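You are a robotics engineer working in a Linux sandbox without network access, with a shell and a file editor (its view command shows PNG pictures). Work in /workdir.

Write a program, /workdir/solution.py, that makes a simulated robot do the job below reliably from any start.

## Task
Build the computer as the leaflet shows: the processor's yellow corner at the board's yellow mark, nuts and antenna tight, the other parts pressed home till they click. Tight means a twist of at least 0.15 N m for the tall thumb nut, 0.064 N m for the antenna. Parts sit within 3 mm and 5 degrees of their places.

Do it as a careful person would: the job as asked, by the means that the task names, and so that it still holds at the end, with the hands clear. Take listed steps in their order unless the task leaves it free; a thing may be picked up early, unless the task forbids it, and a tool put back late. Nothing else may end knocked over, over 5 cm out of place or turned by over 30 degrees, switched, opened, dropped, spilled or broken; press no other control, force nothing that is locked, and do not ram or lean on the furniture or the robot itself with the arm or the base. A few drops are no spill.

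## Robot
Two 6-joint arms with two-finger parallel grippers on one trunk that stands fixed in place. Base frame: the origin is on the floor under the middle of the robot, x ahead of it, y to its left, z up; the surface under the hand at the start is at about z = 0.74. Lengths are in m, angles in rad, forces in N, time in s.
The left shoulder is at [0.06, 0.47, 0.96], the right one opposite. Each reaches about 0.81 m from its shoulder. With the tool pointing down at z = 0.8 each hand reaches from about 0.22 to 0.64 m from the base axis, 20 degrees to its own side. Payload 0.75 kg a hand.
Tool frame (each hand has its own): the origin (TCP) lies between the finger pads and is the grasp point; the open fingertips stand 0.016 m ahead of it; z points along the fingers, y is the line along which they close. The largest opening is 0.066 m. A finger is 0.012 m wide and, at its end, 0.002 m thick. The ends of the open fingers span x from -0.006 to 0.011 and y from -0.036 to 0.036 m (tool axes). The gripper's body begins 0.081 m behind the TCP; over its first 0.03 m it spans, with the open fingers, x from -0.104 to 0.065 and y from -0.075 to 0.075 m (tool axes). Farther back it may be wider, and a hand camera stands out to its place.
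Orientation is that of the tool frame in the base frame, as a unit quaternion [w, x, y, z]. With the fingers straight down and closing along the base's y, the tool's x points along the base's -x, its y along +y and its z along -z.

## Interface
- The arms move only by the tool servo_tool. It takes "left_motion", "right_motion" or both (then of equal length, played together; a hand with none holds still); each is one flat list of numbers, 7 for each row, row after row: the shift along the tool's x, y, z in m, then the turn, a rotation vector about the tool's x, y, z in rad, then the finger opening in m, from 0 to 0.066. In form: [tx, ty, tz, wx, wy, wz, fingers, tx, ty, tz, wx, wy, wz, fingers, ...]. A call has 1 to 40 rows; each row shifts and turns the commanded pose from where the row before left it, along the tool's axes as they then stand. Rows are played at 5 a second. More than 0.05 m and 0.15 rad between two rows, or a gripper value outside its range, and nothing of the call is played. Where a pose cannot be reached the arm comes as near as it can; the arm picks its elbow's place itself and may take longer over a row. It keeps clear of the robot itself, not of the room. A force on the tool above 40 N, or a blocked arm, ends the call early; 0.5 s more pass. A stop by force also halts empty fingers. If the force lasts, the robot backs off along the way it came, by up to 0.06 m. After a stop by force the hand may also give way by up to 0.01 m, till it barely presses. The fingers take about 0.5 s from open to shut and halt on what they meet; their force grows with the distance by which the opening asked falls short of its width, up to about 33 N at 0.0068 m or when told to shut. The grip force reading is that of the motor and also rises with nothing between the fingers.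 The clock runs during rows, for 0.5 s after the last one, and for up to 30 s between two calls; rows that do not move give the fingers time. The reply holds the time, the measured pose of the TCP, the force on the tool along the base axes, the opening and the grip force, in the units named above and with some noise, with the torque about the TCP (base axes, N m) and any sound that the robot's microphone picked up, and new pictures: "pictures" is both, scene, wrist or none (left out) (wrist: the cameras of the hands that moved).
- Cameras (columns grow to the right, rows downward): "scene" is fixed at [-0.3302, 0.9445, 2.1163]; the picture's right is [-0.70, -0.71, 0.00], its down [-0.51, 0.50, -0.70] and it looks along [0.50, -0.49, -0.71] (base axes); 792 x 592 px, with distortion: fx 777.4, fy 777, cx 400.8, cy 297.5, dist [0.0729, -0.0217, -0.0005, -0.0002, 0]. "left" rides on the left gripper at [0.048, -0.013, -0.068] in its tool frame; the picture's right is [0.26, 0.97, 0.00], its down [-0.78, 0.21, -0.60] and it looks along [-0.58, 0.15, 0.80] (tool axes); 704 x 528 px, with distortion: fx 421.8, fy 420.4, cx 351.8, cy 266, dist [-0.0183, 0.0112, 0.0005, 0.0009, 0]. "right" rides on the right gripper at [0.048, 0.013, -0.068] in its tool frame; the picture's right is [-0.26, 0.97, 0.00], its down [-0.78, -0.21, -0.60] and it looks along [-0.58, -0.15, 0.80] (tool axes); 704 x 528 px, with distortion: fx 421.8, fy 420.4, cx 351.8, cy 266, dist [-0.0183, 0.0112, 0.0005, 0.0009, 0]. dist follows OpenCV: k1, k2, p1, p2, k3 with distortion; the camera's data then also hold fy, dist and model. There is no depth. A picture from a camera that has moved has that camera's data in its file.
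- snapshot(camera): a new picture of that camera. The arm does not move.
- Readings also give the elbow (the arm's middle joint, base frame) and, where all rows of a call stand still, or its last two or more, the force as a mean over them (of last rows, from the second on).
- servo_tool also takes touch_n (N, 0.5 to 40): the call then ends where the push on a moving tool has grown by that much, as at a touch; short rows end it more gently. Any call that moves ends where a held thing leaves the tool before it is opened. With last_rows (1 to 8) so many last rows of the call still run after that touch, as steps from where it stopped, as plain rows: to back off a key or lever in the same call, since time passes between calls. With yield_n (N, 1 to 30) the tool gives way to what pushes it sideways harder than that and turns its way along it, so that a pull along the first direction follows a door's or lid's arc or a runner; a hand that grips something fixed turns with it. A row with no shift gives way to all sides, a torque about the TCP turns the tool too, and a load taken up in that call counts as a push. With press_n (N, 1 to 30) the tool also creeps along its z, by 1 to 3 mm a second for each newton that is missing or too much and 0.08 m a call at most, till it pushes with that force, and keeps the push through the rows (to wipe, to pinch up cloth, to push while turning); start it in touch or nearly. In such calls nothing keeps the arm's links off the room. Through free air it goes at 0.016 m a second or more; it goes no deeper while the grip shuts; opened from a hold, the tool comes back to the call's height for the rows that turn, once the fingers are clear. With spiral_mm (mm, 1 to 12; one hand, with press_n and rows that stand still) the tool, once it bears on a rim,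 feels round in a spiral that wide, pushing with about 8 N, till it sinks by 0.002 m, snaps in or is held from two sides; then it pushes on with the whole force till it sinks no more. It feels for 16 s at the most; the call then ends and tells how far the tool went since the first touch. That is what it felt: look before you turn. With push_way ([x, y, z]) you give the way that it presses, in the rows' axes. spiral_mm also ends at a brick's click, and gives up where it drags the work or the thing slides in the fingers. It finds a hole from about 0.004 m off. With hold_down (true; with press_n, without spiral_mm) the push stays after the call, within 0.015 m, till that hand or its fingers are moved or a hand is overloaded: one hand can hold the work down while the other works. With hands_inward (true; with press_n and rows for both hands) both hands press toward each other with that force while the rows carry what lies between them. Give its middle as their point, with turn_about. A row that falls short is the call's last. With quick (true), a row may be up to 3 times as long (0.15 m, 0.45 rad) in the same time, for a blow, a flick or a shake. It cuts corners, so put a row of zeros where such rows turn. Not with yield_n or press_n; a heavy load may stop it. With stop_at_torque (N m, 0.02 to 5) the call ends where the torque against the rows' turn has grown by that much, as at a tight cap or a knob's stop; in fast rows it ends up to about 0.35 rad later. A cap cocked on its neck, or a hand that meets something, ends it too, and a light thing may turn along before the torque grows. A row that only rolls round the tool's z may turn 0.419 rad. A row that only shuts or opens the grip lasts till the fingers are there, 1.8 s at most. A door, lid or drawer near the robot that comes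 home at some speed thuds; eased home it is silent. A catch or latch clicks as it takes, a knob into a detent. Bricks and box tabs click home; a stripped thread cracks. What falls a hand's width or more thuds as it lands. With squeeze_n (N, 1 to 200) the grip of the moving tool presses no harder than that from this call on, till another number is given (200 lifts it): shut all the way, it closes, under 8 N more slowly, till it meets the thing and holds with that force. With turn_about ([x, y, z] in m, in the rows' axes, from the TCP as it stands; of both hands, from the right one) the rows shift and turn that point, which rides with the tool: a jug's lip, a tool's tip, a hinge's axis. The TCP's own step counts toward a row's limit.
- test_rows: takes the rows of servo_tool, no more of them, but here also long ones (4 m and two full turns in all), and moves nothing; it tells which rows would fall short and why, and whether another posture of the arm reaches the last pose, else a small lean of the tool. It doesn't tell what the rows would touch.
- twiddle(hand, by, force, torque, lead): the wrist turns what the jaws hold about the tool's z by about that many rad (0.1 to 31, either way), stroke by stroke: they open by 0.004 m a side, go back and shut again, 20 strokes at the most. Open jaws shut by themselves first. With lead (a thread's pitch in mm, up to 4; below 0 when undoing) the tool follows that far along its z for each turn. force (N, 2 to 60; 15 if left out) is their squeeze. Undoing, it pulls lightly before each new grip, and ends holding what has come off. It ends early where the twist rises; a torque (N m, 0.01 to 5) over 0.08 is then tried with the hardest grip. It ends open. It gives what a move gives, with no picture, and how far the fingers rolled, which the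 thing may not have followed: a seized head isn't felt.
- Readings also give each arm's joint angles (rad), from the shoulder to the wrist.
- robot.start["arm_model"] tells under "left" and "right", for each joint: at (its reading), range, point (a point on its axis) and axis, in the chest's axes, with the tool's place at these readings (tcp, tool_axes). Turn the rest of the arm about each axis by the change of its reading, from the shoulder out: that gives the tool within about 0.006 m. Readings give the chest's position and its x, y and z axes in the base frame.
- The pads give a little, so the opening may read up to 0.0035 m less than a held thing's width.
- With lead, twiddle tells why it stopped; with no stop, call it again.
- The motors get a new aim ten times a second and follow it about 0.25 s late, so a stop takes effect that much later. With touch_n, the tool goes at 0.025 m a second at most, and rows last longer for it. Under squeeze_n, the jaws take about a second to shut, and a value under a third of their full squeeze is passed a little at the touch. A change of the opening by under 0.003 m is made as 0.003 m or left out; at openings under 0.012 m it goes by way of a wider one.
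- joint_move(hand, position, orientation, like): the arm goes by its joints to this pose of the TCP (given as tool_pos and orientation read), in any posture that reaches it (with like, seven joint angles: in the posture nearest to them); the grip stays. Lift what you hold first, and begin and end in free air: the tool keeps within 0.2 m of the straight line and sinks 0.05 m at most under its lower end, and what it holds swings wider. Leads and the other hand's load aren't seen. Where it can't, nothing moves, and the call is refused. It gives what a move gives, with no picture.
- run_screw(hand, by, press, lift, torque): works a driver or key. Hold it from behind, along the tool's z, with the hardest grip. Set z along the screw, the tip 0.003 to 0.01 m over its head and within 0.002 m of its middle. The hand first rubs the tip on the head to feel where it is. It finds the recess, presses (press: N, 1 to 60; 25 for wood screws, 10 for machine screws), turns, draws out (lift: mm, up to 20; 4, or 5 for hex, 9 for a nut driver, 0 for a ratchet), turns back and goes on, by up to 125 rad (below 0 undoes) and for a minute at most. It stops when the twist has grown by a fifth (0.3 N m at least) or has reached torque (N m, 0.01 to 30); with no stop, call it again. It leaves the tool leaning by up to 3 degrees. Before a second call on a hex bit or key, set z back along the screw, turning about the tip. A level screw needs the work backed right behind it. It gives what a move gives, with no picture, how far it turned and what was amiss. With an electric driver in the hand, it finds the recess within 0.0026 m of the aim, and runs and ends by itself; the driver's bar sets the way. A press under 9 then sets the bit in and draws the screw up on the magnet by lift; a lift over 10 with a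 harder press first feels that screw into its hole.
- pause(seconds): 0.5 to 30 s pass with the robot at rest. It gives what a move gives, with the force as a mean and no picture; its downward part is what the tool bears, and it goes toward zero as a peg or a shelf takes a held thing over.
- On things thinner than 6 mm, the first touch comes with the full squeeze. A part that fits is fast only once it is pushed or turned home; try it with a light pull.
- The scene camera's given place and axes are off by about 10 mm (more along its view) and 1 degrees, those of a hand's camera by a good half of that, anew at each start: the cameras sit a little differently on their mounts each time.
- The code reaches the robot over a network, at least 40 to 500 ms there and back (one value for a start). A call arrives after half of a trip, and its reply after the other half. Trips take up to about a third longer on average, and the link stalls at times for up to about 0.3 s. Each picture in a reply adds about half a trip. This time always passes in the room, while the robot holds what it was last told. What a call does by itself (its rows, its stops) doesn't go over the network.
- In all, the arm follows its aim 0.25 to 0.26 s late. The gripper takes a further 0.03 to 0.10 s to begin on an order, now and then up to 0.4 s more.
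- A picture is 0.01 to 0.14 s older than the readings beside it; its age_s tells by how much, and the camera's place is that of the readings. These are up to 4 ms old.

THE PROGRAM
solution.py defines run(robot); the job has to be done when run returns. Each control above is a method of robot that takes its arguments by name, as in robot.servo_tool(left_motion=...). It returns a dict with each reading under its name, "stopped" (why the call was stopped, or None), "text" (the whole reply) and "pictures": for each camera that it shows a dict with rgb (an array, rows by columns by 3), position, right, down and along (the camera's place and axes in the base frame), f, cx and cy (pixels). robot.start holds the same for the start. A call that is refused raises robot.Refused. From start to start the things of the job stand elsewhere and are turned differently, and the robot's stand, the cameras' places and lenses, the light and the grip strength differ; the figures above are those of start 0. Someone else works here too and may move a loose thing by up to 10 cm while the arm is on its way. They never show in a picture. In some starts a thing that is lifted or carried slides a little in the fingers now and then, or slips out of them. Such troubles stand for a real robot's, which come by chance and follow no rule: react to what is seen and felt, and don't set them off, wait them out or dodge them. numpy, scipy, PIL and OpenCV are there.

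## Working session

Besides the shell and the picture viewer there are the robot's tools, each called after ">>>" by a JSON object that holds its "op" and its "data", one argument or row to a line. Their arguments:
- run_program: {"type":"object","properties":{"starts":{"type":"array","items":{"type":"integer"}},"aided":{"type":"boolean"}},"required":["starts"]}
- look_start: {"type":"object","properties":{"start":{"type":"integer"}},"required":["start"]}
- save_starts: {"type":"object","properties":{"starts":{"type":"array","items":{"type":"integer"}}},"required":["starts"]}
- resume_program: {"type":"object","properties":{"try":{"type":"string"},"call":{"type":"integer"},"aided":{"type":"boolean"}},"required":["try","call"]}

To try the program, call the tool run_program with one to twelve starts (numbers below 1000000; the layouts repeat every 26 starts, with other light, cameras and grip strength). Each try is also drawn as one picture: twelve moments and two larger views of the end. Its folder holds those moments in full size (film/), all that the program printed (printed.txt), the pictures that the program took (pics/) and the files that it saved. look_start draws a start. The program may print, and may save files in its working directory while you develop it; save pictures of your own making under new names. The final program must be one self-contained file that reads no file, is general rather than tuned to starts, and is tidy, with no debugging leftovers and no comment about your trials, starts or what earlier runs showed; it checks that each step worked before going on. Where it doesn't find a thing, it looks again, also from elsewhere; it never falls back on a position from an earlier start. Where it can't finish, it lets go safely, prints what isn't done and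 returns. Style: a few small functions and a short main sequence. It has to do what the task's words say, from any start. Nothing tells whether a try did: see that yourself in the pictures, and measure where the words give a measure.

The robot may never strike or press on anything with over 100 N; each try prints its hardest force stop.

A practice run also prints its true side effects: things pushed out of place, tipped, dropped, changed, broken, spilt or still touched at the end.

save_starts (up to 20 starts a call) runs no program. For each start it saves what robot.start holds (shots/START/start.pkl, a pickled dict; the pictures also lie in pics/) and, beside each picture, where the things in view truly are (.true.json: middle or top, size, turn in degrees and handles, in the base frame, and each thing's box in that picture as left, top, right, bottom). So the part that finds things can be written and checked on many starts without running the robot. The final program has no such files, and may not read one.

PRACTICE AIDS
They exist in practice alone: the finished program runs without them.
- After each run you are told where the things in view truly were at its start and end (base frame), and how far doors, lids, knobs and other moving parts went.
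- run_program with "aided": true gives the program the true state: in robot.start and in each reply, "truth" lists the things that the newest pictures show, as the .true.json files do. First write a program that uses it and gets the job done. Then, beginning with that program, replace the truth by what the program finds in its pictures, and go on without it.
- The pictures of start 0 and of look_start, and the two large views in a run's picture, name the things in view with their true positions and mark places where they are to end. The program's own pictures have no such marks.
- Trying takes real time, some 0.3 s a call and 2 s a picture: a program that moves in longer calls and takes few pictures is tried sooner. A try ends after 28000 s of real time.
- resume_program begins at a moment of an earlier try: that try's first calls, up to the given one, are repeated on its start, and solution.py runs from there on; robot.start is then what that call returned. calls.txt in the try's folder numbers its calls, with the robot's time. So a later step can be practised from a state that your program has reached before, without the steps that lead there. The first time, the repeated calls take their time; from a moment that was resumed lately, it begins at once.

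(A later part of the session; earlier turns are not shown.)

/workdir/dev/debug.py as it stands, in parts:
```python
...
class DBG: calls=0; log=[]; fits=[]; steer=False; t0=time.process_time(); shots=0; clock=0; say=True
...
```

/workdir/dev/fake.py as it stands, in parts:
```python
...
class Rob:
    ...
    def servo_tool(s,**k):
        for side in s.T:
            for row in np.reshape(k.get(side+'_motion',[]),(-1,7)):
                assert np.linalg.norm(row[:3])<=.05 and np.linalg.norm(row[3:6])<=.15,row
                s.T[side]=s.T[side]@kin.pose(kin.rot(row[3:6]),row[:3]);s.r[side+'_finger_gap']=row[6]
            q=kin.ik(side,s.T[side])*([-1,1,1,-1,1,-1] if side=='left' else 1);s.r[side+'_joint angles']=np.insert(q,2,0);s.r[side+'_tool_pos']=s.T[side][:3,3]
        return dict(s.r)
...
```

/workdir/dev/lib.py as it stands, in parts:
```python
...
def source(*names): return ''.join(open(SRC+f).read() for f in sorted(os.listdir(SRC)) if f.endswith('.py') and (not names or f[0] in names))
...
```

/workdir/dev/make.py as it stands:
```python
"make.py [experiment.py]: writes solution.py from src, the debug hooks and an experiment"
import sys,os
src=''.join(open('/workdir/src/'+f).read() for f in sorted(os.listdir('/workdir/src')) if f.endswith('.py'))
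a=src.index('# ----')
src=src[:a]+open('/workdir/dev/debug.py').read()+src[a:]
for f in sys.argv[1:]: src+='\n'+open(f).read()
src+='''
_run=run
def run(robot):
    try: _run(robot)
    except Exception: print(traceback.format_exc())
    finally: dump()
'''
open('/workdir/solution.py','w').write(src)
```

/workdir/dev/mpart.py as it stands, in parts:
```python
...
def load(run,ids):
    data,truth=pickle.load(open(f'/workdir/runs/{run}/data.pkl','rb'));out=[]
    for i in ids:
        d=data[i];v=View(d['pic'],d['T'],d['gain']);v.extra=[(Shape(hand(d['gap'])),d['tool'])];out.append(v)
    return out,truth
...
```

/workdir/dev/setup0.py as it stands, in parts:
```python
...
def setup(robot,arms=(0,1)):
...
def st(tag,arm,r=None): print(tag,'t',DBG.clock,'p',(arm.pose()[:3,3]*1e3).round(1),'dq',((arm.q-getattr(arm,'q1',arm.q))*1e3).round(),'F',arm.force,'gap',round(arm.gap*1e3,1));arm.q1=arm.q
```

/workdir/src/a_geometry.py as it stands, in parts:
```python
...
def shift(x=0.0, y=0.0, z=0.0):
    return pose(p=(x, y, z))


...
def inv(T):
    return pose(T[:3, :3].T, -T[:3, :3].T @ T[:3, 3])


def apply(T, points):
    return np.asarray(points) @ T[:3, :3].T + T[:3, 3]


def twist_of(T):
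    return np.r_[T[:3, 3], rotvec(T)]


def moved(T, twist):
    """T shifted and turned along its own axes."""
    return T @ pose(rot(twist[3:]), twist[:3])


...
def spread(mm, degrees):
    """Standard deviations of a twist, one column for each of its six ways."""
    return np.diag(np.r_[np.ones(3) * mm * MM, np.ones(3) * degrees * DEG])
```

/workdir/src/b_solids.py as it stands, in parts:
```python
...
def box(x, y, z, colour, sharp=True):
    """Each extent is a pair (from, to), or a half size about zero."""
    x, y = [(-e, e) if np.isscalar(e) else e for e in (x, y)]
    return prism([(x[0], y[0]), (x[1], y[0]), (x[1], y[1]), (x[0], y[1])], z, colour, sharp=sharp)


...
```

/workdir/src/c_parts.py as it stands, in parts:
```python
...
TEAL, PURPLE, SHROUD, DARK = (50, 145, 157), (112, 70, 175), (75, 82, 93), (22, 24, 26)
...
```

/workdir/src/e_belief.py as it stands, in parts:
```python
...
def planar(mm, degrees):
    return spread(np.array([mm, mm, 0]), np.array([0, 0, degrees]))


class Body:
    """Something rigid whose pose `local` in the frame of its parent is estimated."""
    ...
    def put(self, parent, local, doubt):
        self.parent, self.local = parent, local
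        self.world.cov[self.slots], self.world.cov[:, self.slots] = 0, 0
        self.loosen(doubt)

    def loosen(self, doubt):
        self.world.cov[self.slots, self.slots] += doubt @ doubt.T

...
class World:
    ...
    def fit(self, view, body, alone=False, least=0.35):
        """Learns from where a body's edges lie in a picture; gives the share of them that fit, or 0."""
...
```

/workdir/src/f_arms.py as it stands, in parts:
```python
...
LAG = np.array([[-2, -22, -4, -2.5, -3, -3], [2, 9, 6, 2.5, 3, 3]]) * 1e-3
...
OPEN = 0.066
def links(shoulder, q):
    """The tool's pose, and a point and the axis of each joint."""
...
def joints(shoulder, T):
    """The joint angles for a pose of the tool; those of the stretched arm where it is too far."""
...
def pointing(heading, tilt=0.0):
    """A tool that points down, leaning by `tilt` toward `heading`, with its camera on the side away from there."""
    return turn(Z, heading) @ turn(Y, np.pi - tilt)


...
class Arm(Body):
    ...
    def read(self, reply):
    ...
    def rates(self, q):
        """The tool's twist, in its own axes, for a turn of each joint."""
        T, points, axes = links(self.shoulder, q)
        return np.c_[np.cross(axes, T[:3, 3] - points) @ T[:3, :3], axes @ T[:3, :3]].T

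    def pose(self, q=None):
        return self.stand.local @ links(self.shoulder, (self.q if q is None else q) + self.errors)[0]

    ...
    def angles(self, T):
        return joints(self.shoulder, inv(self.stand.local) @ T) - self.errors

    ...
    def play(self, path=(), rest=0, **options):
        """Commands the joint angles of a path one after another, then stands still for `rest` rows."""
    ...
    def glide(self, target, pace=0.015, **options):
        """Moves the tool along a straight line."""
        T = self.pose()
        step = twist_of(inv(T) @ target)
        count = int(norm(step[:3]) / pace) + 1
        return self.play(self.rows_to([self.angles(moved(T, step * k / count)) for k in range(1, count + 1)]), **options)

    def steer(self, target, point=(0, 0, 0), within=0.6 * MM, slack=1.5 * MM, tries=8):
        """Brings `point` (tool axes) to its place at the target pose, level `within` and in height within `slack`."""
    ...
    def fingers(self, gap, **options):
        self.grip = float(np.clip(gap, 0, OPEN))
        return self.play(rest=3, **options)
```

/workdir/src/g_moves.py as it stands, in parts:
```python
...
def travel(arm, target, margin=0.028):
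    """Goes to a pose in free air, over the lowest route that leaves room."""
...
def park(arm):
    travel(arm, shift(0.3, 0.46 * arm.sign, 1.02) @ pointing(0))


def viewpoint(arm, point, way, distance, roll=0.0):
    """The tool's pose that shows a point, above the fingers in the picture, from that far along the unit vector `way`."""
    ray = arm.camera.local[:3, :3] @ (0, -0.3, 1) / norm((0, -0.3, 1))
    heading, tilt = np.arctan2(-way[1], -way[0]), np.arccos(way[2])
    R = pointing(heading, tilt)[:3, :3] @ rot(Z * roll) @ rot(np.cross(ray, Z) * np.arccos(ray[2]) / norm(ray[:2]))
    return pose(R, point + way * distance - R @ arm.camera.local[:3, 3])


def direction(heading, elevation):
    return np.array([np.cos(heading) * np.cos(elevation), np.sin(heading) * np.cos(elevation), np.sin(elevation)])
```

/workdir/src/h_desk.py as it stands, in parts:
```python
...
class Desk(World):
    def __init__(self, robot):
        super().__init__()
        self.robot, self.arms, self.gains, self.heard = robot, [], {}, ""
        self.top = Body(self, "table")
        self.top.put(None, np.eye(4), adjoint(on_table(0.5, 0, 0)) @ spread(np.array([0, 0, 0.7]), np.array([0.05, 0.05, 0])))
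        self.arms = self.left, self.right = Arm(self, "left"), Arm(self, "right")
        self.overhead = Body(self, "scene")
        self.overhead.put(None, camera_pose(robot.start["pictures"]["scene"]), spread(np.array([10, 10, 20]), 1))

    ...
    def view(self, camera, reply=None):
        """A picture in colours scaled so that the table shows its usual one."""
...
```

```bash
cd /workdir && grep -v '^   \. ' runs/011_start3/printed.txt | cut -c1-260 | head -80
```

```text
left [ 1.234  0.05   0.009 -1.252  0.528  5.843] [0.628 0.314 0.385 0.119 0.243 0.324] [0.579 0.046 0.74 ] 0.3377134517245573
right [ 1.401  0.883 -1.266 -4.422  0.104  2.939] [0.19  0.19  0.259 0.101 0.177 0.25 ] [0.578 0.043 0.74 ] 0.2944133944384221
0.3 0.8 0 left hand would fall short: row 9, 10, 11, 12, 13, 14, 15 (row 9: the arm would meet the robot's body; short by 0.012 m and 0.0 rad; no clear posture 
0.3 0.8 3 left hand would fall short: row 1, 2, 3, 4, 5, 6, 7, 8, 9, 10, 11, 12, 13, 14, 15 (row 1: joint 6 at its end (1 is at the shoulder); short by 0.006 m 
0.3 0.95 0 every row is in reach
0.3 0.95 3 left hand would fall short: row 1, 2, 3, 4, 5, 6, 7, 8, 9, 10, 11, 12, 13, 14, 15 (row 1: joint 6 at its end (1 is at the shoulder); short by 0.005 m 
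0.15 0.8 0 left hand would fall short: row 9, 10, 11, 12, 13, 14, 15 (row 9: the arm would meet the robot's body; short by 0.009 m and 0.0 rad; no clear posture 
0.15 0.8 3 left hand would fall short: row 1, 2, 3, 4, 5, 6, 7, 8, 9, 10, 11, 12, 13, 14, 15 (row 1: joint 6 at its end (1 is at the shoulder); short by 0.049 m 
0.15 0.95 0 every row is in reach
0.15 0.95 3 left hand would fall short: row 1, 2, 3, 4, 5, 6, 7, 8, 9, 10, 11, 12, 13, 14, 15 (row 1: joint 6 at its end (1 is at the shoulder); short by 0.042 m 
0 0.8 0 left hand would fall short: row 9, 10, 11, 12, 13, 14, 15 (row 9: the arm would meet the robot's body; short by 0.008 m and 0.0 rad; no clear posture 
0 0.8 3 left hand would fall short: row 1, 2, 3, 4, 5, 6, 7, 8, 9, 10, 11, 12, 13, 14, 15 (row 1: joint 6 at its end (1 is at the shoulder); short by 0.097 m 
0 0.95 0 every row is in reach
0 0.95 3 left hand would fall short: row 1, 2, 3, 4, 5, 6, 7, 8, 9, 10, 11, 12, 13, 14, 15 (row 1: joint 6 at its end (1 is at the shoulder); short by 0.089 m 
-0.05 0.8 0 left hand would fall short: row 9, 10, 11, 12, 13, 14, 15 (row 9: the arm would meet the robot's body; short by 0.009 m and 0.0 rad; no clear posture 
-0.05 0.8 3 left hand would fall short: row 1, 2, 3, 4, 5, 6, 7, 8, 9, 10, 11, 12, 13, 14, 15 (row 1: joint 6 at its end (1 is at the shoulder); short by 0.114 m 
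-0.05 0.95 0 every row is in reach
-0.05 0.95 3 left hand would fall short: row 1, 2, 3, 4, 5, 6, 7, 8, 9, 10, 11, 12, 13, 14, 15 (row 1: joint 6 at its end (1 is at the shoulder); short by 0.106 m 
target 0
   steer [-0.2  2.2 -3.2] [-0.1  0.1 -0.2] [0. 0. 0. 0. 0. 0.] [-2.  9.  6. -2. -3. -3.]
   steer [1.5 0.1 2.2] [-0.6 -0.3 -0.1] [-0.  7.  7. -0. -4.  0.] [ 2.  9.  6. -2.  3.  3.]
   steer [ 0.2 -1.8  2.4] [-0.6 -0.6  0.2] [ 6.  0.  1. -4.  2. 14.] [  2. -22.   6.  -2.   3.   3.]
   steer [ 0.5 -1.   0.2] [-0.4 -0.4 -0.3] [ -2.  -5.   1.   0.  -1. -11.] [ -2. -22.   6.  -2.   3.  -3.]
   steer [-0.4  0.9 -0.6] [-0.  -0.2  0.2] [-1. -0. -3. -0. -4.  9.] [ -2. -22.   6.  -2.  -3.   3.]
   steer [ 0.3  0.2 -1. ] [-0.2 -0.3 -0.4] [ -0.  -0.  -0.  -0.   5. -11.] [ -2. -22.   6.  -2.   3.  -3.]
   steer [ 0.6  0.3 -1.3] [-0.2 -0.3  0.4] [-1. -0. -0.  0.  1. 13.] [ -2. -22.   6.  -2.   3.   3.]
   steer [ 0.4 -0.1 -1.8] [-0.3 -0.3 -0. ] [ 1. -1.  0.  0.  1. -7.] [  2. -22.   6.  -2.   3.  -3.]
target 1
   steer [-2.3  0.5 -3.7] [ 0.3  0.6 -0.2] [  15.  -60.  104.  104. -112. -135.] [ 2.  9.  6.  3. -3. -3.]
   steer [ 0.5 -0.6  3.8] [ 0.1 -0.4 -0.2] [  3.  12.   6. -14.  -5.   7.] [ 2.  9.  6. -3. -3.  3.]
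   steer [ 1.1 -1.1  3.8] [-0.  -0.6  0.1] [ 0. -0.  0. -2.  3.  7.] [  2. -22.   6.  -3.  -3.   3.]
   steer [ 1.1 -1.1  1.2] [ 0.1 -0.5  0.1] [-0. -6.  0. -0.  2.  0.] [  2. -22.   6.  -3.  -3.   3.]
   steer [ 0.1  0.2 -0.4] [ 0.3 -0.4  0.1] [-0.  0. -6.  0.  2.  0.] [  2. -22.   6.  -3.  -3.   3.]
target 2
   steer [-0.5 -0.3 -4.9] [ 0.5  0.5 -0.1] [  10.  -51.   84.  126.  -76. -162.] [ 2.  9.  6.  3. -3. -3.]
   steer [-1.1 -1.8  0.7] [-0.   0.4 -0.2] [ 0. 12.  1.  7. -4. -5.] [ 2.  9.  6.  3. -3. -3.]
   steer [ 0.6 -0.7  2. ] [-0.1  0.3  0.1] [-4.  2.  1. -0. -1.  0.] [-2.  9.  6.  3. -3. -3.]
   steer [ 1.2 -0.6  2.1] [-0.1  0.2 -0. ] [ 0.  0. -1. -3.  2.  0.] [ -2. -22.   6.   3.  -3.  -3.]
   steer [ 0.3 -0.7 -0.8] [-0.1  0.5  0.2] [-1. -6. -0.  6.  2.  0.] [ -2. -22.   6.   3.  -3.  -3.]
   steer [ 0.3 -0.6 -1.1] [-0.   0.6  0.2] [-0. -1.  0. -0. -0.  0.] [ -2. -22.   6.   3.  -3.  -3.]
   steer [-0.1 -0.4 -1.3] [0.1 0.6 0.1] [ 1. -0. -0. -2. -1.  0.] [ -2. -22.   6.   3.  -3.  -3.]
   steer [-0.2 -0.2 -1.6] [0.1 0.6 0.1] [-0. -0. -0.  0. -0.  0.] [ -2. -22.   6.   3.  -3.  -3.]
target 3
   steer [-0.6  1.1 -2.3] [ 0.2  0.  -0.2] [  44.  194. -364. -223.  259.   54.] [ 2.  9.  6.  0. -3. -3.]
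   steer [-0.1 -0.   4.3] [-0.2 -0.4  0.3] [ 1. 12.  0.  0. -3.  9.] [ 2.  9.  6.  0. -3.  3.]
   steer [ 0.5 -2.4  3.2] [-0.7 -0.8 -0.2] [ 2. -1. -2. -0. 13. -6.] [  2. -22.   6.   0.   3.  -3.]
   steer [ 0.9 -0.4  2.9] [-0.4 -0.6 -0.2] [-3. -0. -1. -0. -5. -3.] [ -2. -22.   6.   0.  -3.  -3.]
   steer [-0.   0.8  1.5] [-0.2 -0.2 -0.1] [-1. -2. -1.  2. -4.  0.] [ -2. -22.   6.   0.  -3.  -3.]
   steer [-0.3  1.1  0.1] [-0.1 -0.1 -0.1] [ 0. -2. -0.  0.  0.  0.] [ -2. -22.   6.   0.  -3.   3.]
   steer [ 0.8  0.9 -1.2] [ 0.  -0.2  0.2] [-0. -5.  4. -2. -0.  5.] [ -2. -22.   6.   0.   3.   3.]
   steer [ 0.1  0.3 -1.5] [ 0.  -0.2  0.1] [ 2. -0. -1. -0.  1.  0.] [  2. -22.   6.   0.   3.   3.]
target 4
   steer [-2.9  0.4 -5.7] [ 0.6  0.3 -0.1] [  16.  -48.   77.  101.  -74. -126.] [ 2.  9.  6.  3. -3. -2.]
   steer [-0.1  0.2  2.8] [ 0.4 -0.6  0.3] [  0.  15.   3. -10.  -4.  11.] [ 2.  9.  6. -3. -3.  3.]
   steer [ 0.2 -0.1  3.5] [ 0.3 -0.7 -0. ] [ 0.  1.  1.  0.  0. -5.] [ 2.  9.  6. -3. -3. -3.]
   steer [ 1.3 -0.2  3.7] [ 0.2 -0.8 -0.5] [-1. -0.  1. -0.  2. -9.] [  2. -22.   6.  -3.  -3.  -3.]
   steer [ 0.2 -0.7  3.3] [-0.1 -0.4  0. ] [-2. -0. -0. 11. -0.  3.] [  2. -22.   6.   3.  -3.   3.]
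   steer [-0.4  0.1 -1. ] [0.1 0.  0.2] [-1. -8.  0.  2.  0.  2.] [  2. -22.   6.   3.  -3.   3.]
target 5
   steer [-1.4 -0.  -6.5] [0.4 0.3 0.1] [  11.  -31.   48.  112.  -33. -138.] [ 2.  9.  6.  3. -3. -3.]
   steer [-0.6 -2.   0.1] [-0.3  0.   0. ] [-0. 11.  4.  5. -3. -5.] [-2.  9.  6.  3. -3. -3.]
   steer [ 1.3 -0.5  1.2] [-0.4 -0.   0.2] [-5.  2.  1.  0.  0. -2.] [-2.  9.  6.  3. -3. -3.]
   steer [0.7 0.2 1. ] [-0.2  0.2  0. ] [-1. -0.  0.  2. -4. -5.] [-2.  9.  6.  3. -3. -3.]
   steer [0.8 0.1 1.3] [-0.2  0.2  0. ] [-0.  1.  0. -0. -0.  0.] [-2.  9.  6.  3. -3. -3.]
   steer [0.8 0.1 1.5] [-0.2  0.2  0. ] [ 0.  0. -0. -0. -0.  0.] [-2.  9.  6.  3. -3. -3.]
   steer [-0.5 -0.7  1.5] [-0.6  0.7 -0.1] [-2.  1. -0. 12. -0. -9.] [-2.  9.  6.  3. -3. -3.]
   steer [-0.5 -0.6  1.7] [-0.6  0.7 -0.1] [-0.  0. -0.  1. -0.  0.] [-2.  9.  6.  3. -3. -3.]
over t 118.9 p [445.6  21.9 784. ] dq [0. 0. 0. 0. 0. 0.] F [-7.1 10.1  3.3] gap 65.9
expected [0.447 0.022 0.776]
  ! 76 servo_tool {'touch_n': 5} stopped in row 5 (left hand): the force on the tool changed by as much as was asked; the commanded pose now lies on the row's line, as far along as the tool got ["stopped in row 5 (left hand): the force on the tool changed by a
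touch t 120.7 p [447.   20.4 778.7] dq [ -0.  11.  -2.   7. -17. -11.] F [-2.7  3.8 -0.6] gap 65.9
rest t 122.0 p [447.   20.4 778.7] dq [0. 0. 0. 0. 0. 0.] F [-2.6  4.   0.9] gap 65.9
press t 125.7 p [450.5  16.7 779. ] dq [ -1.   5.  -7.  14. -17.  -5.] F [-12.2  14.1  15.4] gap 65.9
rest t 127.0 p [450.7  16.6 779. ] dq [ 0.  0.  0. -0. -1.  0.] F [-10.5  13.1  14.8] gap 65.9
press hold t 129.8 p [450.9  16.3 779. ] dq [-0.  1. -2.  0.  0.  0.] F [-6.8  8.4 15.2] gap 65.9
rest t 131.2 p [451.   16.2 779. ] dq [ 0.  0. -0.  0. -0.  0.] F [-7.1  7.9 15.1] gap 65.9
drag t 133.9 p [407.   13.6 775.4] dq [ -77.  -80.  183.   73.  -82. -141.] F [ 5.2 -2.  16.1] gap 65.9
lift t 135.1 p [390.3  14.1 773.4] dq [-18.  -8.  13. -40.  31.  -2.] F [ 2.8 -7.1 -7.2] gap 65.9
lift t 136.3 p [390.3  14.2 794.5] dq [  0. -40.   0. -12.  35.  16.] F [ 5.7 -8.6 -5.8] gap 65.9
lift t 137.4 p [389.1  16.2 812. ] dq [  1. -34.  -0. -13.  38.  21.] F [ 1.1 -1.  -7. ] gap 65.9
```

```bash
cd /workdir && cat > dev/x3.py <<'E'
def tau(arm,r):
    T=arm.pose();R=T[:3,:3];return arm.rates(arm.q+arm.errors).T@np.r_[R.T@r[arm.name+'_ft_force'],R.T@r[arm.name+'_torque']]
def run(robot):
    DBG.draw=False
    desk,S=setup(robot,(0,));L,R=desk.arms;B=S['board'];DBG.say=False
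    d=np.array([1,1,1,1,-1,1]);end=np.where(d>0,LAG[1],LAG[0])
    for k,(back,n,rest) in enumerate([(10,1,1),(10,2,1),(10,4,1),(20,2,1),(5,2,1),(10,2,3),(20,4,1)]):
        T=shift(.36+.012*k,.08+.02*(k%3),.86)@pointing(.1*k,.1*(k%3))
        travel(L,shift(z=.02)@T);print('target',k,back,n,rest)
        for i in range(5):
            T=shift(*np.random.default_rng(i).normal(size=3)*.0007)@T
            g=L.angles(T)+end;b=g-d*(LAG[1]-LAG[0]+back*1e-3*np.array([.5,1,1,1,1,1]))
            L.play([b,b,*np.linspace(b,g,n+1)[1:]],rest=rest)
            print('  ',((apply(T,(0,0,.03))-apply(L.pose(),(0,0,.03)))*1e3).round(1),((L.angles(T)-L.q)*1e3).round(1))
    def grip(lean): return B.pose()@shift(-.09,-.021,.0208+.0035*np.sin(lean))@pointing(-np.pi/2,lean)@shift(-.0036,0,-.0176)
    T=grip(.5);print(L.angles(T));L.fingers(.025)
    travel(L,shift(z=.04)@T);L.glide(shift(z=.01)@T);L.steer(T);st('at',L);r=L.fingers(0,pictures='wrist');st('shut',L)
    base=L.q+L.lag
    def go(aim,**k):
        r=L.play(np.linspace(L.q+L.lag,aim,4)[1:],rest=4,**k);L.lag=aim-L.q;return r
    base=base+[0,.02,0,0,0,0];r0=go(base);
    for j in range(6):
        o=[]
        for s in (1,-1):
            r=go(base+np.eye(6)[j]*s*(.012 if j==0 else .02));o.append((tau(L,r),L.lag))
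        print(j,'dtau',(o[0][0]-o[1][0]).round(2),'dlag',((o[0][1]-o[1][1])*1e3).round(1),'kp',round((o[0][0]-o[1][0])[j]/(o[0][1]-o[1][1])[j],1))
    go(base-[0,.02,0,0,0,0]);st('free',L);T=L.pose()
    for k in range(1,7):
        aim=L.angles(shift(-.03*k)@T)+[0,-.008,0,0,0,0];r=L.play(np.linspace(L.q+L.lag,aim,9)[1:],rest=2);L.lag=aim-L.q;st('pull',L);print('    ',(L.lag*1e3).round(),tau(L,r).round(1),r['left_torque'])
    a=B.pose();B.local=shift(*(L.pose()-T)[:2,3])@B.local;go(L.q);L.fingers(.025)
    L.glide(shift(z=.05)@L.pose());L.fingers(OPEN)
    B.loosen(planar(10,8));travel(L,viewpoint(L,apply(B.pose(),(-.05,0,.015)),direction(2.,1.2),.25));print(desk.fit(desk.view(L.camera),B),twist_of(inv(a)@B.pose()))
    park(L)
E
python3 - <<'E'
s=open('/workdir/src/h_desk.py').read()
s=s.replace('''        self.arms = self.left''','''        Body(self, "robot", [box((-300, 150), 600, (600, 775), DARK, False)]).put(None, np.eye(4), spread(0, 0))
        self.arms = self.left''')
open('/workdir/src/h_desk.py','w').write(s)
E
sed -i "s/s.r\[side+'_tool_pos'\]=s.T\[side\]\[:3,3\]/s.r[side+'_tool_pos']=s.T[side][:3,3]/" dev/fake.py; python3 dev/make.py dev/setup0.py dev/x3.py && timeout 500 python3 dev/fake.py 3 | tail -3
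```

```text
     [  1.   9.   4. -12.  -0.  10.] [ 0.   0.1  0.1  0.   0.  -0. ] [0.02, -0.01, 0.02]
0.0 [-0.178 -0.004  0.     0.     0.     0.   ]
calls 91 pictures 273 clock 0.0 cpu 4/workdir/solution.py:956: RuntimeWarning: divide by zero encountered in scalar divide
  print(j,'dtau',(o[0][0]-o[1][0]).round(2),'dlag',((o[0][1]-o[1][1])*1e3).round(1),'kp',round((o[0][0]-o[1][0])[j]/(o[0][1]-o[1][1])[j],1))
```

>>> {"op": "run_program", "data": {
  "starts": [3],
  "aided": true
}}

```text
start 3: the program ran to its end; ended at 189 s after 95 calls; force stops 0; side effects: none; picture: runs/012_start3/film.png
truly, at the start (base frame, m): processor middle [0.555, 0.218, 0.759], turned -108.0 degrees; cooler middle [0.77, 0.279, 0.754], turned -56.0 degrees; tall thumb nut middle [0.589, 0.304, 0.76], turned -99.0 degrees; tall thumb nut middle [0.542, 0.294, 0.76], turned -79.0 degrees; cooler fan middle [0.704, 0.435, 0.748], turned -96.0 degrees; red memory stick middle [0.408, 0.284, 0.763], turned -80.0 degrees; white memory stick middle [0.401, 0.322, 0.763], turned -80.0 degrees; white memory stick middle [0.415, 0.247, 0.763], turned -80.0 degrees; red memory stick middle [0.421, 0.209, 0.763], turned -80.0 degrees; graphics card middle [0.658, -0.27, 0.782], turned -77.0 degrees; sound card middle [0.61, -0.281, 0.773], turned -77.0 degrees; teal drive middle [0.497, -0.225, 0.794], turned -96.0 degrees; teal drive middle [0.492, -0.272, 0.794], turned -96.0 degrees; purple heat sink middle [0.511, -0.366, 0.748], turned -80.0 degrees; yellow flash stick middle [0.315, -0.142, 0.77], turned -65.0 degrees; antenna middle [0.34, -0.196, 0.801], turned -65.0 degrees
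truly, at the end (base frame, m): processor middle [0.555, 0.218, 0.759], turned -108.0 degrees; cooler middle [0.77, 0.279, 0.754], turned -56.0 degrees; tall thumb nut middle [0.589, 0.304, 0.76], turned -99.0 degrees; tall thumb nut middle [0.542, 0.294, 0.76], turned -79.0 degrees; cooler fan middle [0.704, 0.435, 0.748], turned -96.0 degrees; white memory stick middle [0.401, 0.322, 0.763], turned -80.0 degrees; white memory stick middle [0.415, 0.247, 0.763], turned -80.0 degrees; red memory stick middle [0.421, 0.209, 0.763], turned -80.0 degrees; graphics card middle [0.658, -0.27, 0.782], turned -77.0 degrees; sound card middle [0.61, -0.281, 0.773], turned -77.0 degrees; teal drive middle [0.497, -0.225, 0.794], turned -96.0 degrees; teal drive middle [0.492, -0.272, 0.794], turned -96.0 degrees; purple heat sink middle [0.511, -0.366, 0.748], turned -80.0 degrees; yellow flash stick middle [0.287, -0.161, 0.77], turned -42.0 degrees; antenna middle [0.332, -0.201, 0.801], turned -41.0 degrees; memory holder middle [0.411, 0.266, 0.75], turned -80.0 degrees
.6] [ 3.2  0.2  1.3 -2.6  0.4 -1.1]
   [-0.3 -1.5 -1.2] [-3.4  1.6  2.   3.4 -7.  -4.8]
   [0.1 0.3 2.2] [ 0.2 -1.2 -5.6  0.2  9.8 -0.1]
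target 6 20 4 1
   [-0.9 -0.5 -0.9] [-1.4  2.8 -2.1 -1.2  2.1 -1.9]
   [-0.5  0.3  0.2] [-2.1  0.7 -2.   4.1  4.7 -0.9]
   [1.1 0.1 1.3] [ 2.1 -5.5  5.8 -1.3 -7.7  7.8]
   [-1.7  0.8 -1.9] [-1.4  0.6  5.4  0.6  0.2 -8.5]
   [1.9 0.1 1.7] [  3.2   3.1 -11.6  -1.2   8.4   4.7]
[-0.698  0.958  1.061 -0.494  0.852  1.076]
at t 126.7 p [490.2  31.  779.4] dq [0. 0. 0. 0. 0. 0.] F [ 0.2 -3.2  2.8] gap 25.5
shut t 128.3 p [490.5  32.2 779.6] dq [ 1. -1. -0.  5.  4. -9.] F [-2.3 -0.3  1.5] gap 8.9
0 dtau [-6.65  5.85  7.15 -0.3   3.87 -0.01] dlag [23.6 -1.4  3.9 -1.9 -5.5  2. ] kp -281.8
1 dtau [ 1.91 -8.85 -5.38 -0.63 -1.05  0.08] dlag [-0.8 40.  -2.   4.7  3.3 -4. ] kp -221.0
2 dtau [  2.52  -7.46 -11.81  -1.37  -6.67   0.11] dlag [ -0.    8.6  19.7  10.1  21.4 -11. ] kp -599.2
3 dtau [-1.8  -0.44  1.48 -0.54  1.51 -0.27] dlag [ 3.8  0.1  3.2 23.1 -0.8 10. ] kp -23.3
4 dtau [ 1.14 -1.07 -5.19 -0.61 -4.09 -0.02] dlag [-1.3  0.3 -0.8  5.  38.1 -3. ] kp -107.3
5 dtau [ 0.26 -0.88 -0.86 -0.48 -0.42 -0.47] dlag [-0.4 -0.1 -0.2  1.9 -0.1 31. ] kp -15.3
free t 158.3 p [490.5  32.2 779.5] dq [-0. -0.  1.  0. -2. -3.] F [ 1.8 -1.4  3.1] gap 8.9
pull t 161.0 p [473.4  39.4 779.6] dq [-16. -76. 153. -14. -95.  23.] F [ 23.1 -12.3  -5.3] gap 8.9
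     [-19. -14.  14. -18.   6.  -1.] [ 4.6 -1.3 -6.5  0.2 -4.5  0.2] [0.1, 0.17, -0.29]
pull t 163.8 p [448.4  41.6 779.7] dq [-28. -65. 133. -30. -72.   8.] F [22.9 -9.4 -4.8] gap 8.9
     [-29. -18.  22. -21.  -0.   7.] [ 6.  -1.3 -6.4  0.4 -4.5  0.1] [0.2, 0.04, -0.14]
pull t 166.5 p [419.5  42.6 779.7] dq [-39. -64. 132. -35. -79.  11.] F [20.2 -8.5 -4. ] gap 8.9
     [-33. -13.  13. -20.   8.   8.] [ 5.4 -1.2 -5.9  0.2 -3.8  0. ] [0.17, 0.2, -0.14]
pull t 169.3 p [390.   41.4 779.5] dq [-47. -53. 109. -29. -70.   0.] F [19.1 -4.5 -3.1] gap 8.9
     [-32. -13.  13. -27.  12.  16.] [ 6.7 -1.3 -5.2  0.4 -3.7 -0. ] [0.09, 0.01, 0.01]
pull t 172.0 p [360.2  40.3 779.6] dq [-50. -47.  95. -30. -59.  -5.] F [19.3 -6.5 -5.3] gap 8.9
     [-32. -14.  15. -35.   8.  26.] [ 6.3 -0.3 -5.1  0.4 -3.7  0.1] [0.1, 0.02, -0.07]
pull t 174.8 p [329.   39.1 779.8] dq [-56. -45.  94. -49. -65.   7.] F [16.8 -5.1 -4.4] gap 8.9
     [-31. -11.   9. -26.  14.  19.] [ 5.8 -0.3 -4.3  0.3 -3.1  0. ] [0.07, 0.12, -0.08]
0.8913543443986295 [-0.162  0.014 -0.    -0.     0.     0.036]
calls 94 pictures 7 clock 188.5 cpu 2
```

```bash
cd /workdir && grep -v '^   \. ' runs/012_start3/printed.txt | cut -c1-200 | head -46
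```

```text
left [ 1.425 -0.015  0.134 -1.237  0.46   6.   ] [0.623 0.312 0.379 0.119 0.237 0.318] [0.58  0.048 0.74 ] 0.34613878982299756
target 0 10 1 1
   [-3.1  0.5 -1.2] [-4.7 -3.6 10.9  0.6 -4.4 -7.9]
   [-1.4 -0.8 -0.4] [-2.6  0.2  1.2 -1.3 -1.1 -3.8]
   [-0.2 -0.8  0.1] [-1.6 -0.3  0.2  0.4 -2.3 -0. ]
   [ 1.2  1.9 -0.1] [ 3.2 -0.6  1.5  2.7  1.6  5. ]
   [-1.4 -0.1  1.8] [-1.7 -6.4  5.1 -1.4 -0.7 -0.8]
target 1 10 2 1
   [-0.6  1.6 -4.2] [ 1.4  9.2 -1.1 -1.1  3.6  8. ]
   [-0.6 -0.5  0.6] [-2.8 -1.  -0.3  2.7  1.1 -6.8]
   [ 0.3 -1.  -0.6] [ 1.2  0.6  1.1 -4.5 -6.5  2.9]
   [ 1.2  0.3 -0.5] [ 0.2  3.3 -3.6  5.1  1.6  0.6]
   [0.1 1.  3.7] [  2.5 -10.    4.   -2.8   2.4   2. ]
target 2 10 4 1
   [-2.2  0.9 -4.7] [-3.3  8.5  2.2  2.1  1.5 -8.2]
   [0.4 0.  1.8] [ 1.8 -2.6 -2.5 -3.1  3.8  2.1]
   [-0.6 -0.5 -0.9] [-0.5  0.1  3.  -2.1 -5.  -0.2]
   [-0.8  0.1  0.2] [-2.3 -3.8  6.4  3.5 -4.9 -0.8]
   [ 1.4  0.5 -0.4] [ 4.5  4.1 -6.5 -4.5  5.   5.9]
target 3 20 2 1
   [-0.8 -2.3 -0.5] [ -5.9   7.6 -12.    4.4   7.8  -5.5]
   [-0.1  1.9  0.2] [ 2.1 -8.2 14.3  0.4 -9.3  1.6]
   [ 0.3 -1.3  1.5] [ -0.1   8.5 -20.9  -2.6  20.2   1.3]
   [0.1 1.4 1.6] [ -0.  -10.5  13.7   4.5  -8.9   2.1]
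   [ 0.4 -1.1 -3.1] [-0.3  9.7 -6.6 -1.3 -0.7 -3.7]
target 4 5 2 1
   [-1.3  1.2 -4.5] [ 1.3 10.  -2.6 -4.4  5.8  1. ]
   [ 1.4 -0.6  1.1] [  2.8   4.8 -12.9  -4.2  10.2   4.1]
   [-0.2 -0.3  2. ] [ -0.9 -10.2  11.4   0.9 -11.   -3.2]
   [-1.8  2.1 -2.2] [-1.7 -3.3 13.9  4.4 -6.1 -0.6]
   [ 0.6 -2.5  4.3] [-1.8 -3.7 -8.6 -1.4  5.1 -5.2]
target 5 10 2 3
   [-0.9 -0.3 -5.3] [ 0.4 11.2 -1.7 -4.8 -2.5  0. ]
   [ 0.7 -0.9  1. ] [ 0.2  2.5 -8.1 -1.3  5.8 11.1]
   [ 0.3  1.3 -0.6] [ 3.2  0.2  1.3 -2.6  0.4 -1.1]
   [-0.3 -1.5 -1.2] [-3.4  1.6  2.   3.4 -7.  -4.8]
   [0.1 0.3 2.2] [ 0.2 -1.2 -5.6  0.2  9.8 -0.1]
target 6 20 4 1
   [-0.9 -0.5 -0.9] [-1.4  2.8 -2.1 -1.2  2.1 -1.9]
   [-0.5  0.3  0.2] [-2.1  0.7 -2.   4.1  4.7 -0.9]
   [1.1 0.1 1.3] [ 2.1 -5.5  5.8 -1.3 -7.7  7.8]
   [-1.7  0.8 -1.9] [-1.4  0.6  5.4  0.6  0.2 -8.5]
   [1.9 0.1 1.7] [  3.2   3.1 -11.6  -1.2   8.4   4.7]
[-0.698  0.958  1.061 -0.494  0.852  1.076]
at t 126.7 p [490.2  31.  779.4] dq [0. 0. 0. 0. 0. 0.] F [ 0.2 -3.2  2.8] gap 25.5
shut t 128.3 p [490.5  32.2 779.6] dq [ 1. -1. -0.  5.  4. -9.] F [-2.3 -0.3  1.5] gap 8.9
```

```bash
cd /workdir && cat > dev/t.py <<'E'
exec(open('/workdir/dev/lib.py').read());exec(source('f'))
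from scipy.optimize import least_squares
sh=np.array([.06,.47,.96])
def rates(q):
    T,p,a=links(sh,q);return np.c_[np.cross(a,T[:3,3]-p),a].T
for run,lo,hi in (('011_start3',20,75),('012_start3',12,62)):
    log=pickle.load(open(f'runs/{run}/log.pkl','rb'))['log'];M=np.eye(4);seq=[]
    for l in log[:hi]:
        for row in np.reshape(l['args'].get('left_motion',[]),(-1,7)): M=moved(M,row[:6])
        seq.append((M,l['q'][0],l['r'],len(l['args'].get('left_motion',[]))//7))
    C0=links(sh,seq[0][1])[0]@inv(seq[0][0])
    s=least_squares(lambda x:np.concatenate([joints(sh,moved(C0,x)@M)-q for M,q,_,_ in seq[lo:]]),np.zeros(6),loss='soft_l1',f_scale=.005);print(s.x)
    prev=None
    for M,q,r,n in seq[lo:lo+34]:
        c=joints(sh,moved(C0,s.x)@M);t=-rates(q).T@np.r_[r['left_ft_force'],r['left_torque']]
        if prev is not None: print(n,'dc',*[f'{x:5.1f}' for x in np.clip((c-prev[0])*1e3,-99,99)],' dq',*[f'{x:5.1f}' for x in np.clip((q-prev[1])*1e3,-99,99)],' lag',*[f'{x:4.0f}' for x in (c-q)*1e3],' tau',*[f'{x:5.2f}' for x in t])
        prev=c,q
E
python3 dev/t.py
```

```text
[ 0.003 -0.001 -0.008 -0.028  0.003 -0.001]
3 dc  -9.8  34.5  62.9 -15.0 -99.0  -7.7  dq -12.7  37.3  37.0  -8.3 -89.1 -14.0  lag   -2   31    2   -7   -5   -3  tau -0.04  2.39  2.16 -0.15  0.44 -0.05
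2 dc   6.3   6.4  -0.0   0.1  10.4  11.0  dq  -0.2   6.9   7.5  -0.1  -3.6   0.0  lag    4   31   -6   -7    9    8  tau  0.53  0.96 -0.54  0.16 -0.62 -0.02
2 dc   2.8 -36.3  -0.0  -0.1  -0.1   5.2  dq   6.4   0.0   0.6  -4.2   2.4  14.0  lag    1   -6   -7   -3    6   -1  tau  0.29 -0.07  3.96  0.16  3.04  0.01
2 dc  -6.0  -8.5   0.0  -0.0  -0.0 -11.4  dq  -1.7  -5.2   1.2   0.5  -0.9 -11.0  lag   -3   -9   -8   -3    7   -1  tau -0.27 -1.40  1.16 -0.11  1.62 -0.04
2 dc   0.0   0.0  -0.0  -0.0 -10.9  11.7  dq  -0.9  -0.1  -3.1  -0.3  -4.3   9.0  lag   -3   -9   -5   -3    1    2  tau  0.66 -1.16  1.71  0.14  1.62 -0.02
2 dc  -0.0  -0.0   0.0  -0.0  10.1 -10.1  dq  -0.2  -0.4  -0.3  -0.1   4.9 -11.0  lag   -2   -9   -4   -3    6    3  tau -0.31 -1.03  0.49 -0.03  1.01 -0.00
2 dc   0.0   0.0   0.0   0.0   0.0  12.7  dq  -0.8  -0.4  -0.4   0.5   1.4  13.0  lag   -2   -8   -4   -3    4    2  tau -0.23 -1.30  0.63 -0.04  1.20  0.04
2 dc   5.4  -0.0   0.0   0.0  -0.0 -11.9  dq   0.7  -1.0   0.0   0.3   1.5  -7.0  lag    3   -7   -4   -3    3   -3  tau  0.52 -1.98 -0.98  0.26  0.33  0.02
2 dc   0.0   0.0   0.0   0.0   0.0   6.3  dq   0.9  -0.8  -0.0  -0.4   0.3  -2.0  lag    2   -6   -4   -3    3    6  tau  0.49 -1.90 -0.59  0.22  0.59 -0.00
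3 dc  14.0 -99.0  54.0  98.4 -12.8 -99.0  dq  13.1 -99.0  48.4  92.7  -8.6 -99.0  lag    3   -7    2    3   -2   -5  tau  0.67  0.61  4.41  0.11  2.88  0.01
3 dc   0.9  84.0  57.6   5.5 -99.0 -15.5  dq   1.3  46.9  55.6  12.0 -99.0 -21.0  lag    3   30    4   -4   -0    1  tau -0.08  2.24  1.76 -0.06  0.22  0.01
2 dc  -0.1  10.6   0.1 -12.5   0.0  12.1  dq   2.6  11.7   6.1 -13.7  -5.5   7.0  lag    0   29   -2   -3    5    6  tau  0.45  0.75 -0.67  0.08 -0.61 -0.03
2 dc  -0.0 -37.4  -0.4  -0.1   0.1   4.8  dq   0.4  -0.2   0.2  -1.9   3.2   7.0  lag   -0   -8   -3   -1    2    4  tau -0.02 -1.16  0.78 -0.02  1.01 -0.01
2 dc  -0.0  -9.8  -0.0  -0.0  -0.0   0.0  dq  -0.0  -5.6   0.3  -0.0   2.4   0.0  lag   -0  -12   -3   -1   -0    4  tau -0.34 -2.07 -0.11 -0.14  0.96 -0.02
2 dc  -0.0   0.0  -0.0  -0.0  -6.4   0.0  dq  -0.1   0.1  -6.0   0.0   2.3   0.0  lag   -0  -12    3   -1   -9    4  tau -0.27 -2.81 -1.94 -0.06 -0.16 -0.03
3 dc   8.8 -93.0  26.1  99.0  39.6 -99.0  dq   4.4 -94.2  26.1  99.0  24.7 -99.0  lag    4  -11    3    6    6   -3  tau  1.00  0.25  4.28  0.05  3.22  0.05
3 dc   4.8  89.0  50.0  14.3 -99.0 -25.4  dq   5.2  43.6  57.8  15.8 -99.0 -28.0  lag    4   34   -5    5    5   -1  tau -0.27  2.12  1.74 -0.26  0.19  0.00
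2 dc   0.0  10.9   0.1   0.0  -5.7  -0.0  dq   0.4  11.7   1.0   7.0  -4.0  -5.0  lag    3   34   -6   -2    4    4  tau  0.32  2.04  1.53 -0.02  0.12  0.01
2 dc  -8.1  -0.1   0.1  -0.2  -0.1   0.2  dq  -4.1   2.1   1.1  -0.0  -1.2   0.0  lag   -1   31   -7   -3    5    4  tau -0.62  0.86 -0.52 -0.27 -0.88 -0.05
2 dc   0.1 -36.3  -0.2  -0.1  -0.1   0.1  dq   0.1   0.2  -0.5  -3.3   1.6   0.0  lag   -1   -5   -7    0    3    4  tau -0.16 -1.42  0.44  0.02  1.02  0.03
2 dc   0.0  -6.4  -0.0   3.1  -0.1   0.0  dq  -0.8  -5.6  -0.2   5.8   2.1   0.0  lag    0   -6   -7   -2    1    4  tau -0.25 -1.01  2.22 -0.14  1.70  0.09
2 dc  -0.0  -0.0   0.0  -0.0  -3.3   0.0  dq  -0.1  -0.7   0.2  -0.1  -0.4   0.0  lag    0   -5   -7   -2   -2    4  tau -0.13 -1.37  1.10 -0.04  1.12  0.06
2 dc   0.0   0.0   0.0  -0.0   0.0  -2.5  dq   1.2  -0.3  -0.3  -1.7  -1.3   0.0  lag   -1   -5   -6   -0   -1    2  tau -0.20 -1.99 -0.33 -0.01  0.32  0.01
2 dc   0.0   0.0   0.0   0.0   0.0  -0.3  dq  -0.1  -0.4  -0.4   0.0  -0.2   0.0  lag   -1   -5   -6   -1   -1    2  tau  0.41 -1.75  0.26  0.05  0.66 -0.06
2 dc   0.0   0.0   0.0   0.0   0.0  -0.3  dq  -0.6  -0.9   0.2  -0.2  -0.3   0.0  lag   -0   -4   -6   -0   -0    1  tau  0.26 -1.07  0.45 -0.03  0.56 -0.06
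3 dc  47.9  99.0 -99.0 -99.0  99.0  59.7  dq  44.5  99.0 -99.0 -99.0  99.0  59.0  lag    3   32  -15   -1    6    2  tau  0.08 -1.92 -5.00  0.05 -3.21  0.01
3 dc   0.1  44.6  77.7   2.6 -99.0  -9.2  dq   0.4  44.3  60.7   0.2 -99.0  -5.0  lag    3   32    2    1   -4   -2  tau  0.02  2.36  1.84 -0.02  0.30 -0.01
2 dc   0.0   6.9  -0.1   0.0   0.0   9.1  dq   0.6  12.4   0.4   0.2  -2.5   9.0  lag    2   27    1    1   -2   -2  tau -0.13  1.45  0.37 -0.04 -0.38 -0.00
2 dc  -0.1 -39.4   0.2   0.1  11.1 -11.4  dq   2.2  -1.2  -1.7  -0.3  12.8  -6.0  lag   -0  -12    3    2   -3   -7  tau -0.10 -1.23  1.14 -0.16  1.36 -0.07
2 dc  -6.3  -6.3   0.1   0.1 -11.8  -0.0  dq  -3.1  -0.3  -0.5  -0.0  -4.6  -3.0  lag   -3  -18    4    2  -10   -4  tau -0.01 -2.20 -0.73  0.07  0.23 -0.04
2 dc  -0.0  -6.2   0.2   0.0  -0.1  -0.0  dq  -1.2  -2.3  -0.6   2.3  -4.3   0.0  lag   -2  -21    5   -1   -6   -4  tau -0.40 -2.59 -0.10 -0.06  1.12  0.02
2 dc   0.0   0.0   0.0   0.0   0.0   7.0  dq   0.0  -2.5  -0.4   0.0   0.4   0.0  lag   -2  -19    5   -1   -7    3  tau -0.55 -1.05  2.00 -0.13  2.03 -0.01
2 dc  -0.0   0.0  -0.0  -0.0  10.2   0.0  dq  -0.4  -4.9   4.5  -2.2  -0.1   5.0  lag   -2  -14    0    2    4   -2  tau  0.43 -1.50  0.52  0.13  1.29 -0.02
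[ 0.005  0.    -0.005 -0.006 -0.012 -0.   ]
1 dc   0.0   0.0   0.0   0.0   0.0   0.0  dq   0.0  -1.1   1.6   0.1  -1.9   0.0  lag   -3  -38    7    1   -3   -4  tau  0.50 -0.38  2.86 -0.31  1.59  0.06
17 dc  99.0 -99.0  99.0 -99.0  99.0  99.0  dq  99.0 -99.0  99.0 -99.0  99.0  99.0  lag   -6  -14   -1    5   10   -6  tau  0.24  0.30  3.27  0.14  2.13  0.03
15 dc -99.0  99.0 -99.0  16.7 -99.0 -99.0  dq -99.0  99.0 -99.0  22.1 -99.0 -99.0  lag   -2    7  -23   -1    4    0  tau  0.07 -1.46 -4.62  0.15 -3.12 -0.02
4 dc   2.7  15.7  20.2  -1.3 -49.6   8.2  dq   3.5  19.5  -0.8  -1.8 -45.4  10.0  lag   -3    4   -2   -0   -0   -1  tau  0.46  1.32  0.70  0.27 -0.18  0.06
4 dc  -3.7  -4.9  12.4   0.7  -4.6  -6.8  dq  -1.0  -5.1  11.2   2.0  -3.5  -3.0  lag   -5    4   -1   -1   -2   -5  tau -0.24  1.65  1.55  0.00  0.27  0.02
4 dc  -2.9   1.8  -0.7  -1.3  -0.9  -4.0  dq  -1.3   2.1  -0.8  -1.7   1.3  -4.0  lag   -7    4   -1   -1   -4   -5  tau  0.26  1.72  0.98  0.20 -0.03  0.05
4 dc  -1.4   6.8 -13.6   0.4   4.4   0.0  dq  -4.7   7.4 -14.9  -2.3   2.8  -5.0  lag   -4    3    1    2   -2   -0  tau  0.00  1.59  0.49  0.08 -0.49  0.04
4 dc   2.4  -2.8   1.2   2.6   4.1   4.2  dq   4.1   3.6  -4.0   4.0   4.7   5.0  lag   -5   -3    6    0   -3   -1  tau -0.47  1.69  1.54 -0.11  0.24  0.04
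3 dc   8.2 -99.0  99.0  92.7 -58.9 -99.0  dq   3.6 -92.1  99.0  92.2 -58.1 -99.0  lag   -1  -40    7    1   -4  -10  tau  0.36  0.09  4.18  0.03  2.85  0.03
5 dc   4.7  53.2  24.1   2.4 -52.0  -1.8  dq   3.3  12.9  25.3   3.8 -55.6 -16.0  lag    1    0    6   -1   -0    4  tau -0.01  2.18  1.78 -0.00  0.23  0.07
5 dc   2.6   7.9   0.3  -1.2   3.3   9.2  dq   5.4   8.9   0.6  -3.9   2.2  16.0  lag   -2   -1    6    2    1   -2  tau  0.44  2.47  1.77  0.17  0.13  0.05
5 dc  -3.1   0.6  -2.0   2.7   1.3  -7.1  dq  -4.2  -0.0  -3.0   7.2   7.7 -10.0  lag   -1   -0    7   -3   -5    1  tau  0.18  1.54  0.88 -0.05 -0.06 -0.03
5 dc   1.2   7.2 -11.6  -4.9  -0.5   3.6  dq   1.0   3.9  -8.0 -10.0  -2.1   3.0  lag   -1    3    3    3   -4    1  tau  0.08  2.37  1.98  0.05  0.30  0.08
5 dc  -0.7   1.0  -3.9   5.0   4.3  -0.0  dq  -3.2  11.0  -7.9   7.9   1.8  -2.0  lag    2   -7    7   -0   -1    3  tau  0.30  1.65  1.34  0.10  0.15  0.07
3 dc   9.6 -99.0  78.4  99.0 -27.1 -99.0  dq  10.4 -89.9  88.3  99.0 -29.1 -99.0  lag    1  -34   -3    1    1   -1  tau  0.93  0.33  4.02  0.04  2.54  0.03
7 dc  -1.0  64.4  12.6   8.3 -48.8  -5.0  dq   2.4  25.2  10.4   6.3 -50.6  -3.0  lag   -2    5   -1    3    2   -3  tau  0.15  2.30  2.12 -0.15  0.40  0.02
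7 dc  -2.1   7.2   3.5   1.9   1.2  -6.9  dq  -3.9   9.8   6.0   5.1  -2.6  -9.0  lag   -1    3   -3    0    6   -1  tau  0.29  0.46 -1.15  0.14 -0.74 -0.01
7 dc   1.5  -1.0  -4.1  -3.1   3.9   1.8  dq   2.0  -1.1  -7.1  -1.0   9.0   2.0  lag   -1    3   -0   -2    1   -1  tau  0.02  0.45 -0.85  0.14 -0.56 -0.00
7 dc  -0.5   6.4  -9.0  -2.9   0.6   1.2  dq   1.8  10.2 -15.3  -6.4   5.5   2.0  lag   -3   -1    6    1   -4   -2  tau  0.40  1.41  0.57  0.17 -0.30  0.05
7 dc  -3.3  -6.1   6.1   3.3  -2.2  -1.1  dq  -7.7 -10.3  12.6   7.8  -7.2  -7.0  lag    1    3   -0   -3    1    4  tau  0.37  2.12  1.99  0.02  0.39  0.07
3 dc  43.3  99.0 -99.0 -99.0  99.0  48.9  dq  39.3  99.0 -99.0 -99.0  99.0  49.0  lag    5   -1   -4   -9    1    4  tau  0.31 -1.60 -4.79  0.07 -3.08 -0.00
5 dc   3.2  18.4  44.2   3.4 -62.8   1.7  dq   9.4  10.6  46.4  -5.8 -64.7   7.0  lag   -1    7   -6    1    3   -1  tau  0.27  2.23  2.11  0.20  0.53  0.10
5 dc  -4.8   6.5 -10.7   4.5   7.7  -4.4  dq  -6.9  14.6 -24.8   4.0  16.9  -6.0  lag    1   -1    8    1   -7    0  tau  0.37  2.13  1.79  0.22  0.32  0.02
5 dc   1.8  -6.6  12.3   0.4  -9.0   1.3  dq   1.9 -15.1  33.2   3.0 -29.1   0.0  lag    1    7  -13   -2   14    1  tau  0.27  2.71  2.30  0.17  0.47  0.02
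5 dc  -0.3  16.7 -36.8  -2.5  27.9   1.1  dq  -0.3  26.8 -49.9  -7.1  36.5  -1.0  lag    1   -3    0    3    5    4  tau  0.36  2.23  1.79  0.26  0.29  0.05
5 dc  -0.8 -12.7  13.5   4.5  -6.6   1.4  dq  -0.5 -22.4  20.2   5.8  -5.9   5.0  lag    1    7   -6    2    4   -0  tau  0.04  2.40  1.98  0.11  0.36  0.06
3 dc   6.1 -97.5  70.1  99.0 -30.6 -99.0  dq   7.1 -52.2  59.9  97.0 -20.2 -99.0  lag   -0  -39    4    5   -6   -4  tau  0.75  0.26  4.55  0.13  3.33  0.01
5 dc  -0.7  42.3  33.6   5.4 -59.4   1.9  dq  -2.2   1.0  36.9   9.7 -65.6  -5.0  lag    1    3    1    1    0    3  tau -0.11  2.41  2.05 -0.09  0.38  0.04
5 dc   2.4   8.8  -1.2  -4.4   5.6   2.1  dq  -0.4   4.0  11.8  -0.1  -4.6  -2.0  lag    4    8  -12   -4   10    7  tau -0.09  2.38  2.04 -0.04  0.39  0.05
5 dc   2.6   6.5 -15.0  -4.2  10.5   3.7  dq   3.4  16.6 -26.2  -5.2  21.5   7.0  lag    3   -2   -1   -3   -1    4  tau -0.07 -0.14 -1.96  0.17 -1.64  0.06
5 dc  -1.1  -2.9  -2.8   0.6  -4.1  -2.6  dq   0.6   0.4 -16.8  -3.8   2.0  -2.0  lag    1   -6   13    2   -7    3  tau  0.13  2.32  2.00  0.01  0.42  0.02
5 dc  -2.5  -5.5  13.7   4.4  -3.7  -1.2  dq  -0.8  -1.9  22.4   5.7  -8.8   4.0  lag   -0   -9    4    0   -2   -2  tau  0.35  1.41  2.14  0.07  0.91  0.03
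3 dc   3.3 -93.9  42.5  99.0  12.4 -99.0  dq   2.9 -61.5  36.6  99.0   6.9 -99.0  lag   -0  -42   10    7    4   -9  tau  0.39 -0.62  3.28 -0.04  2.99  0.02
```

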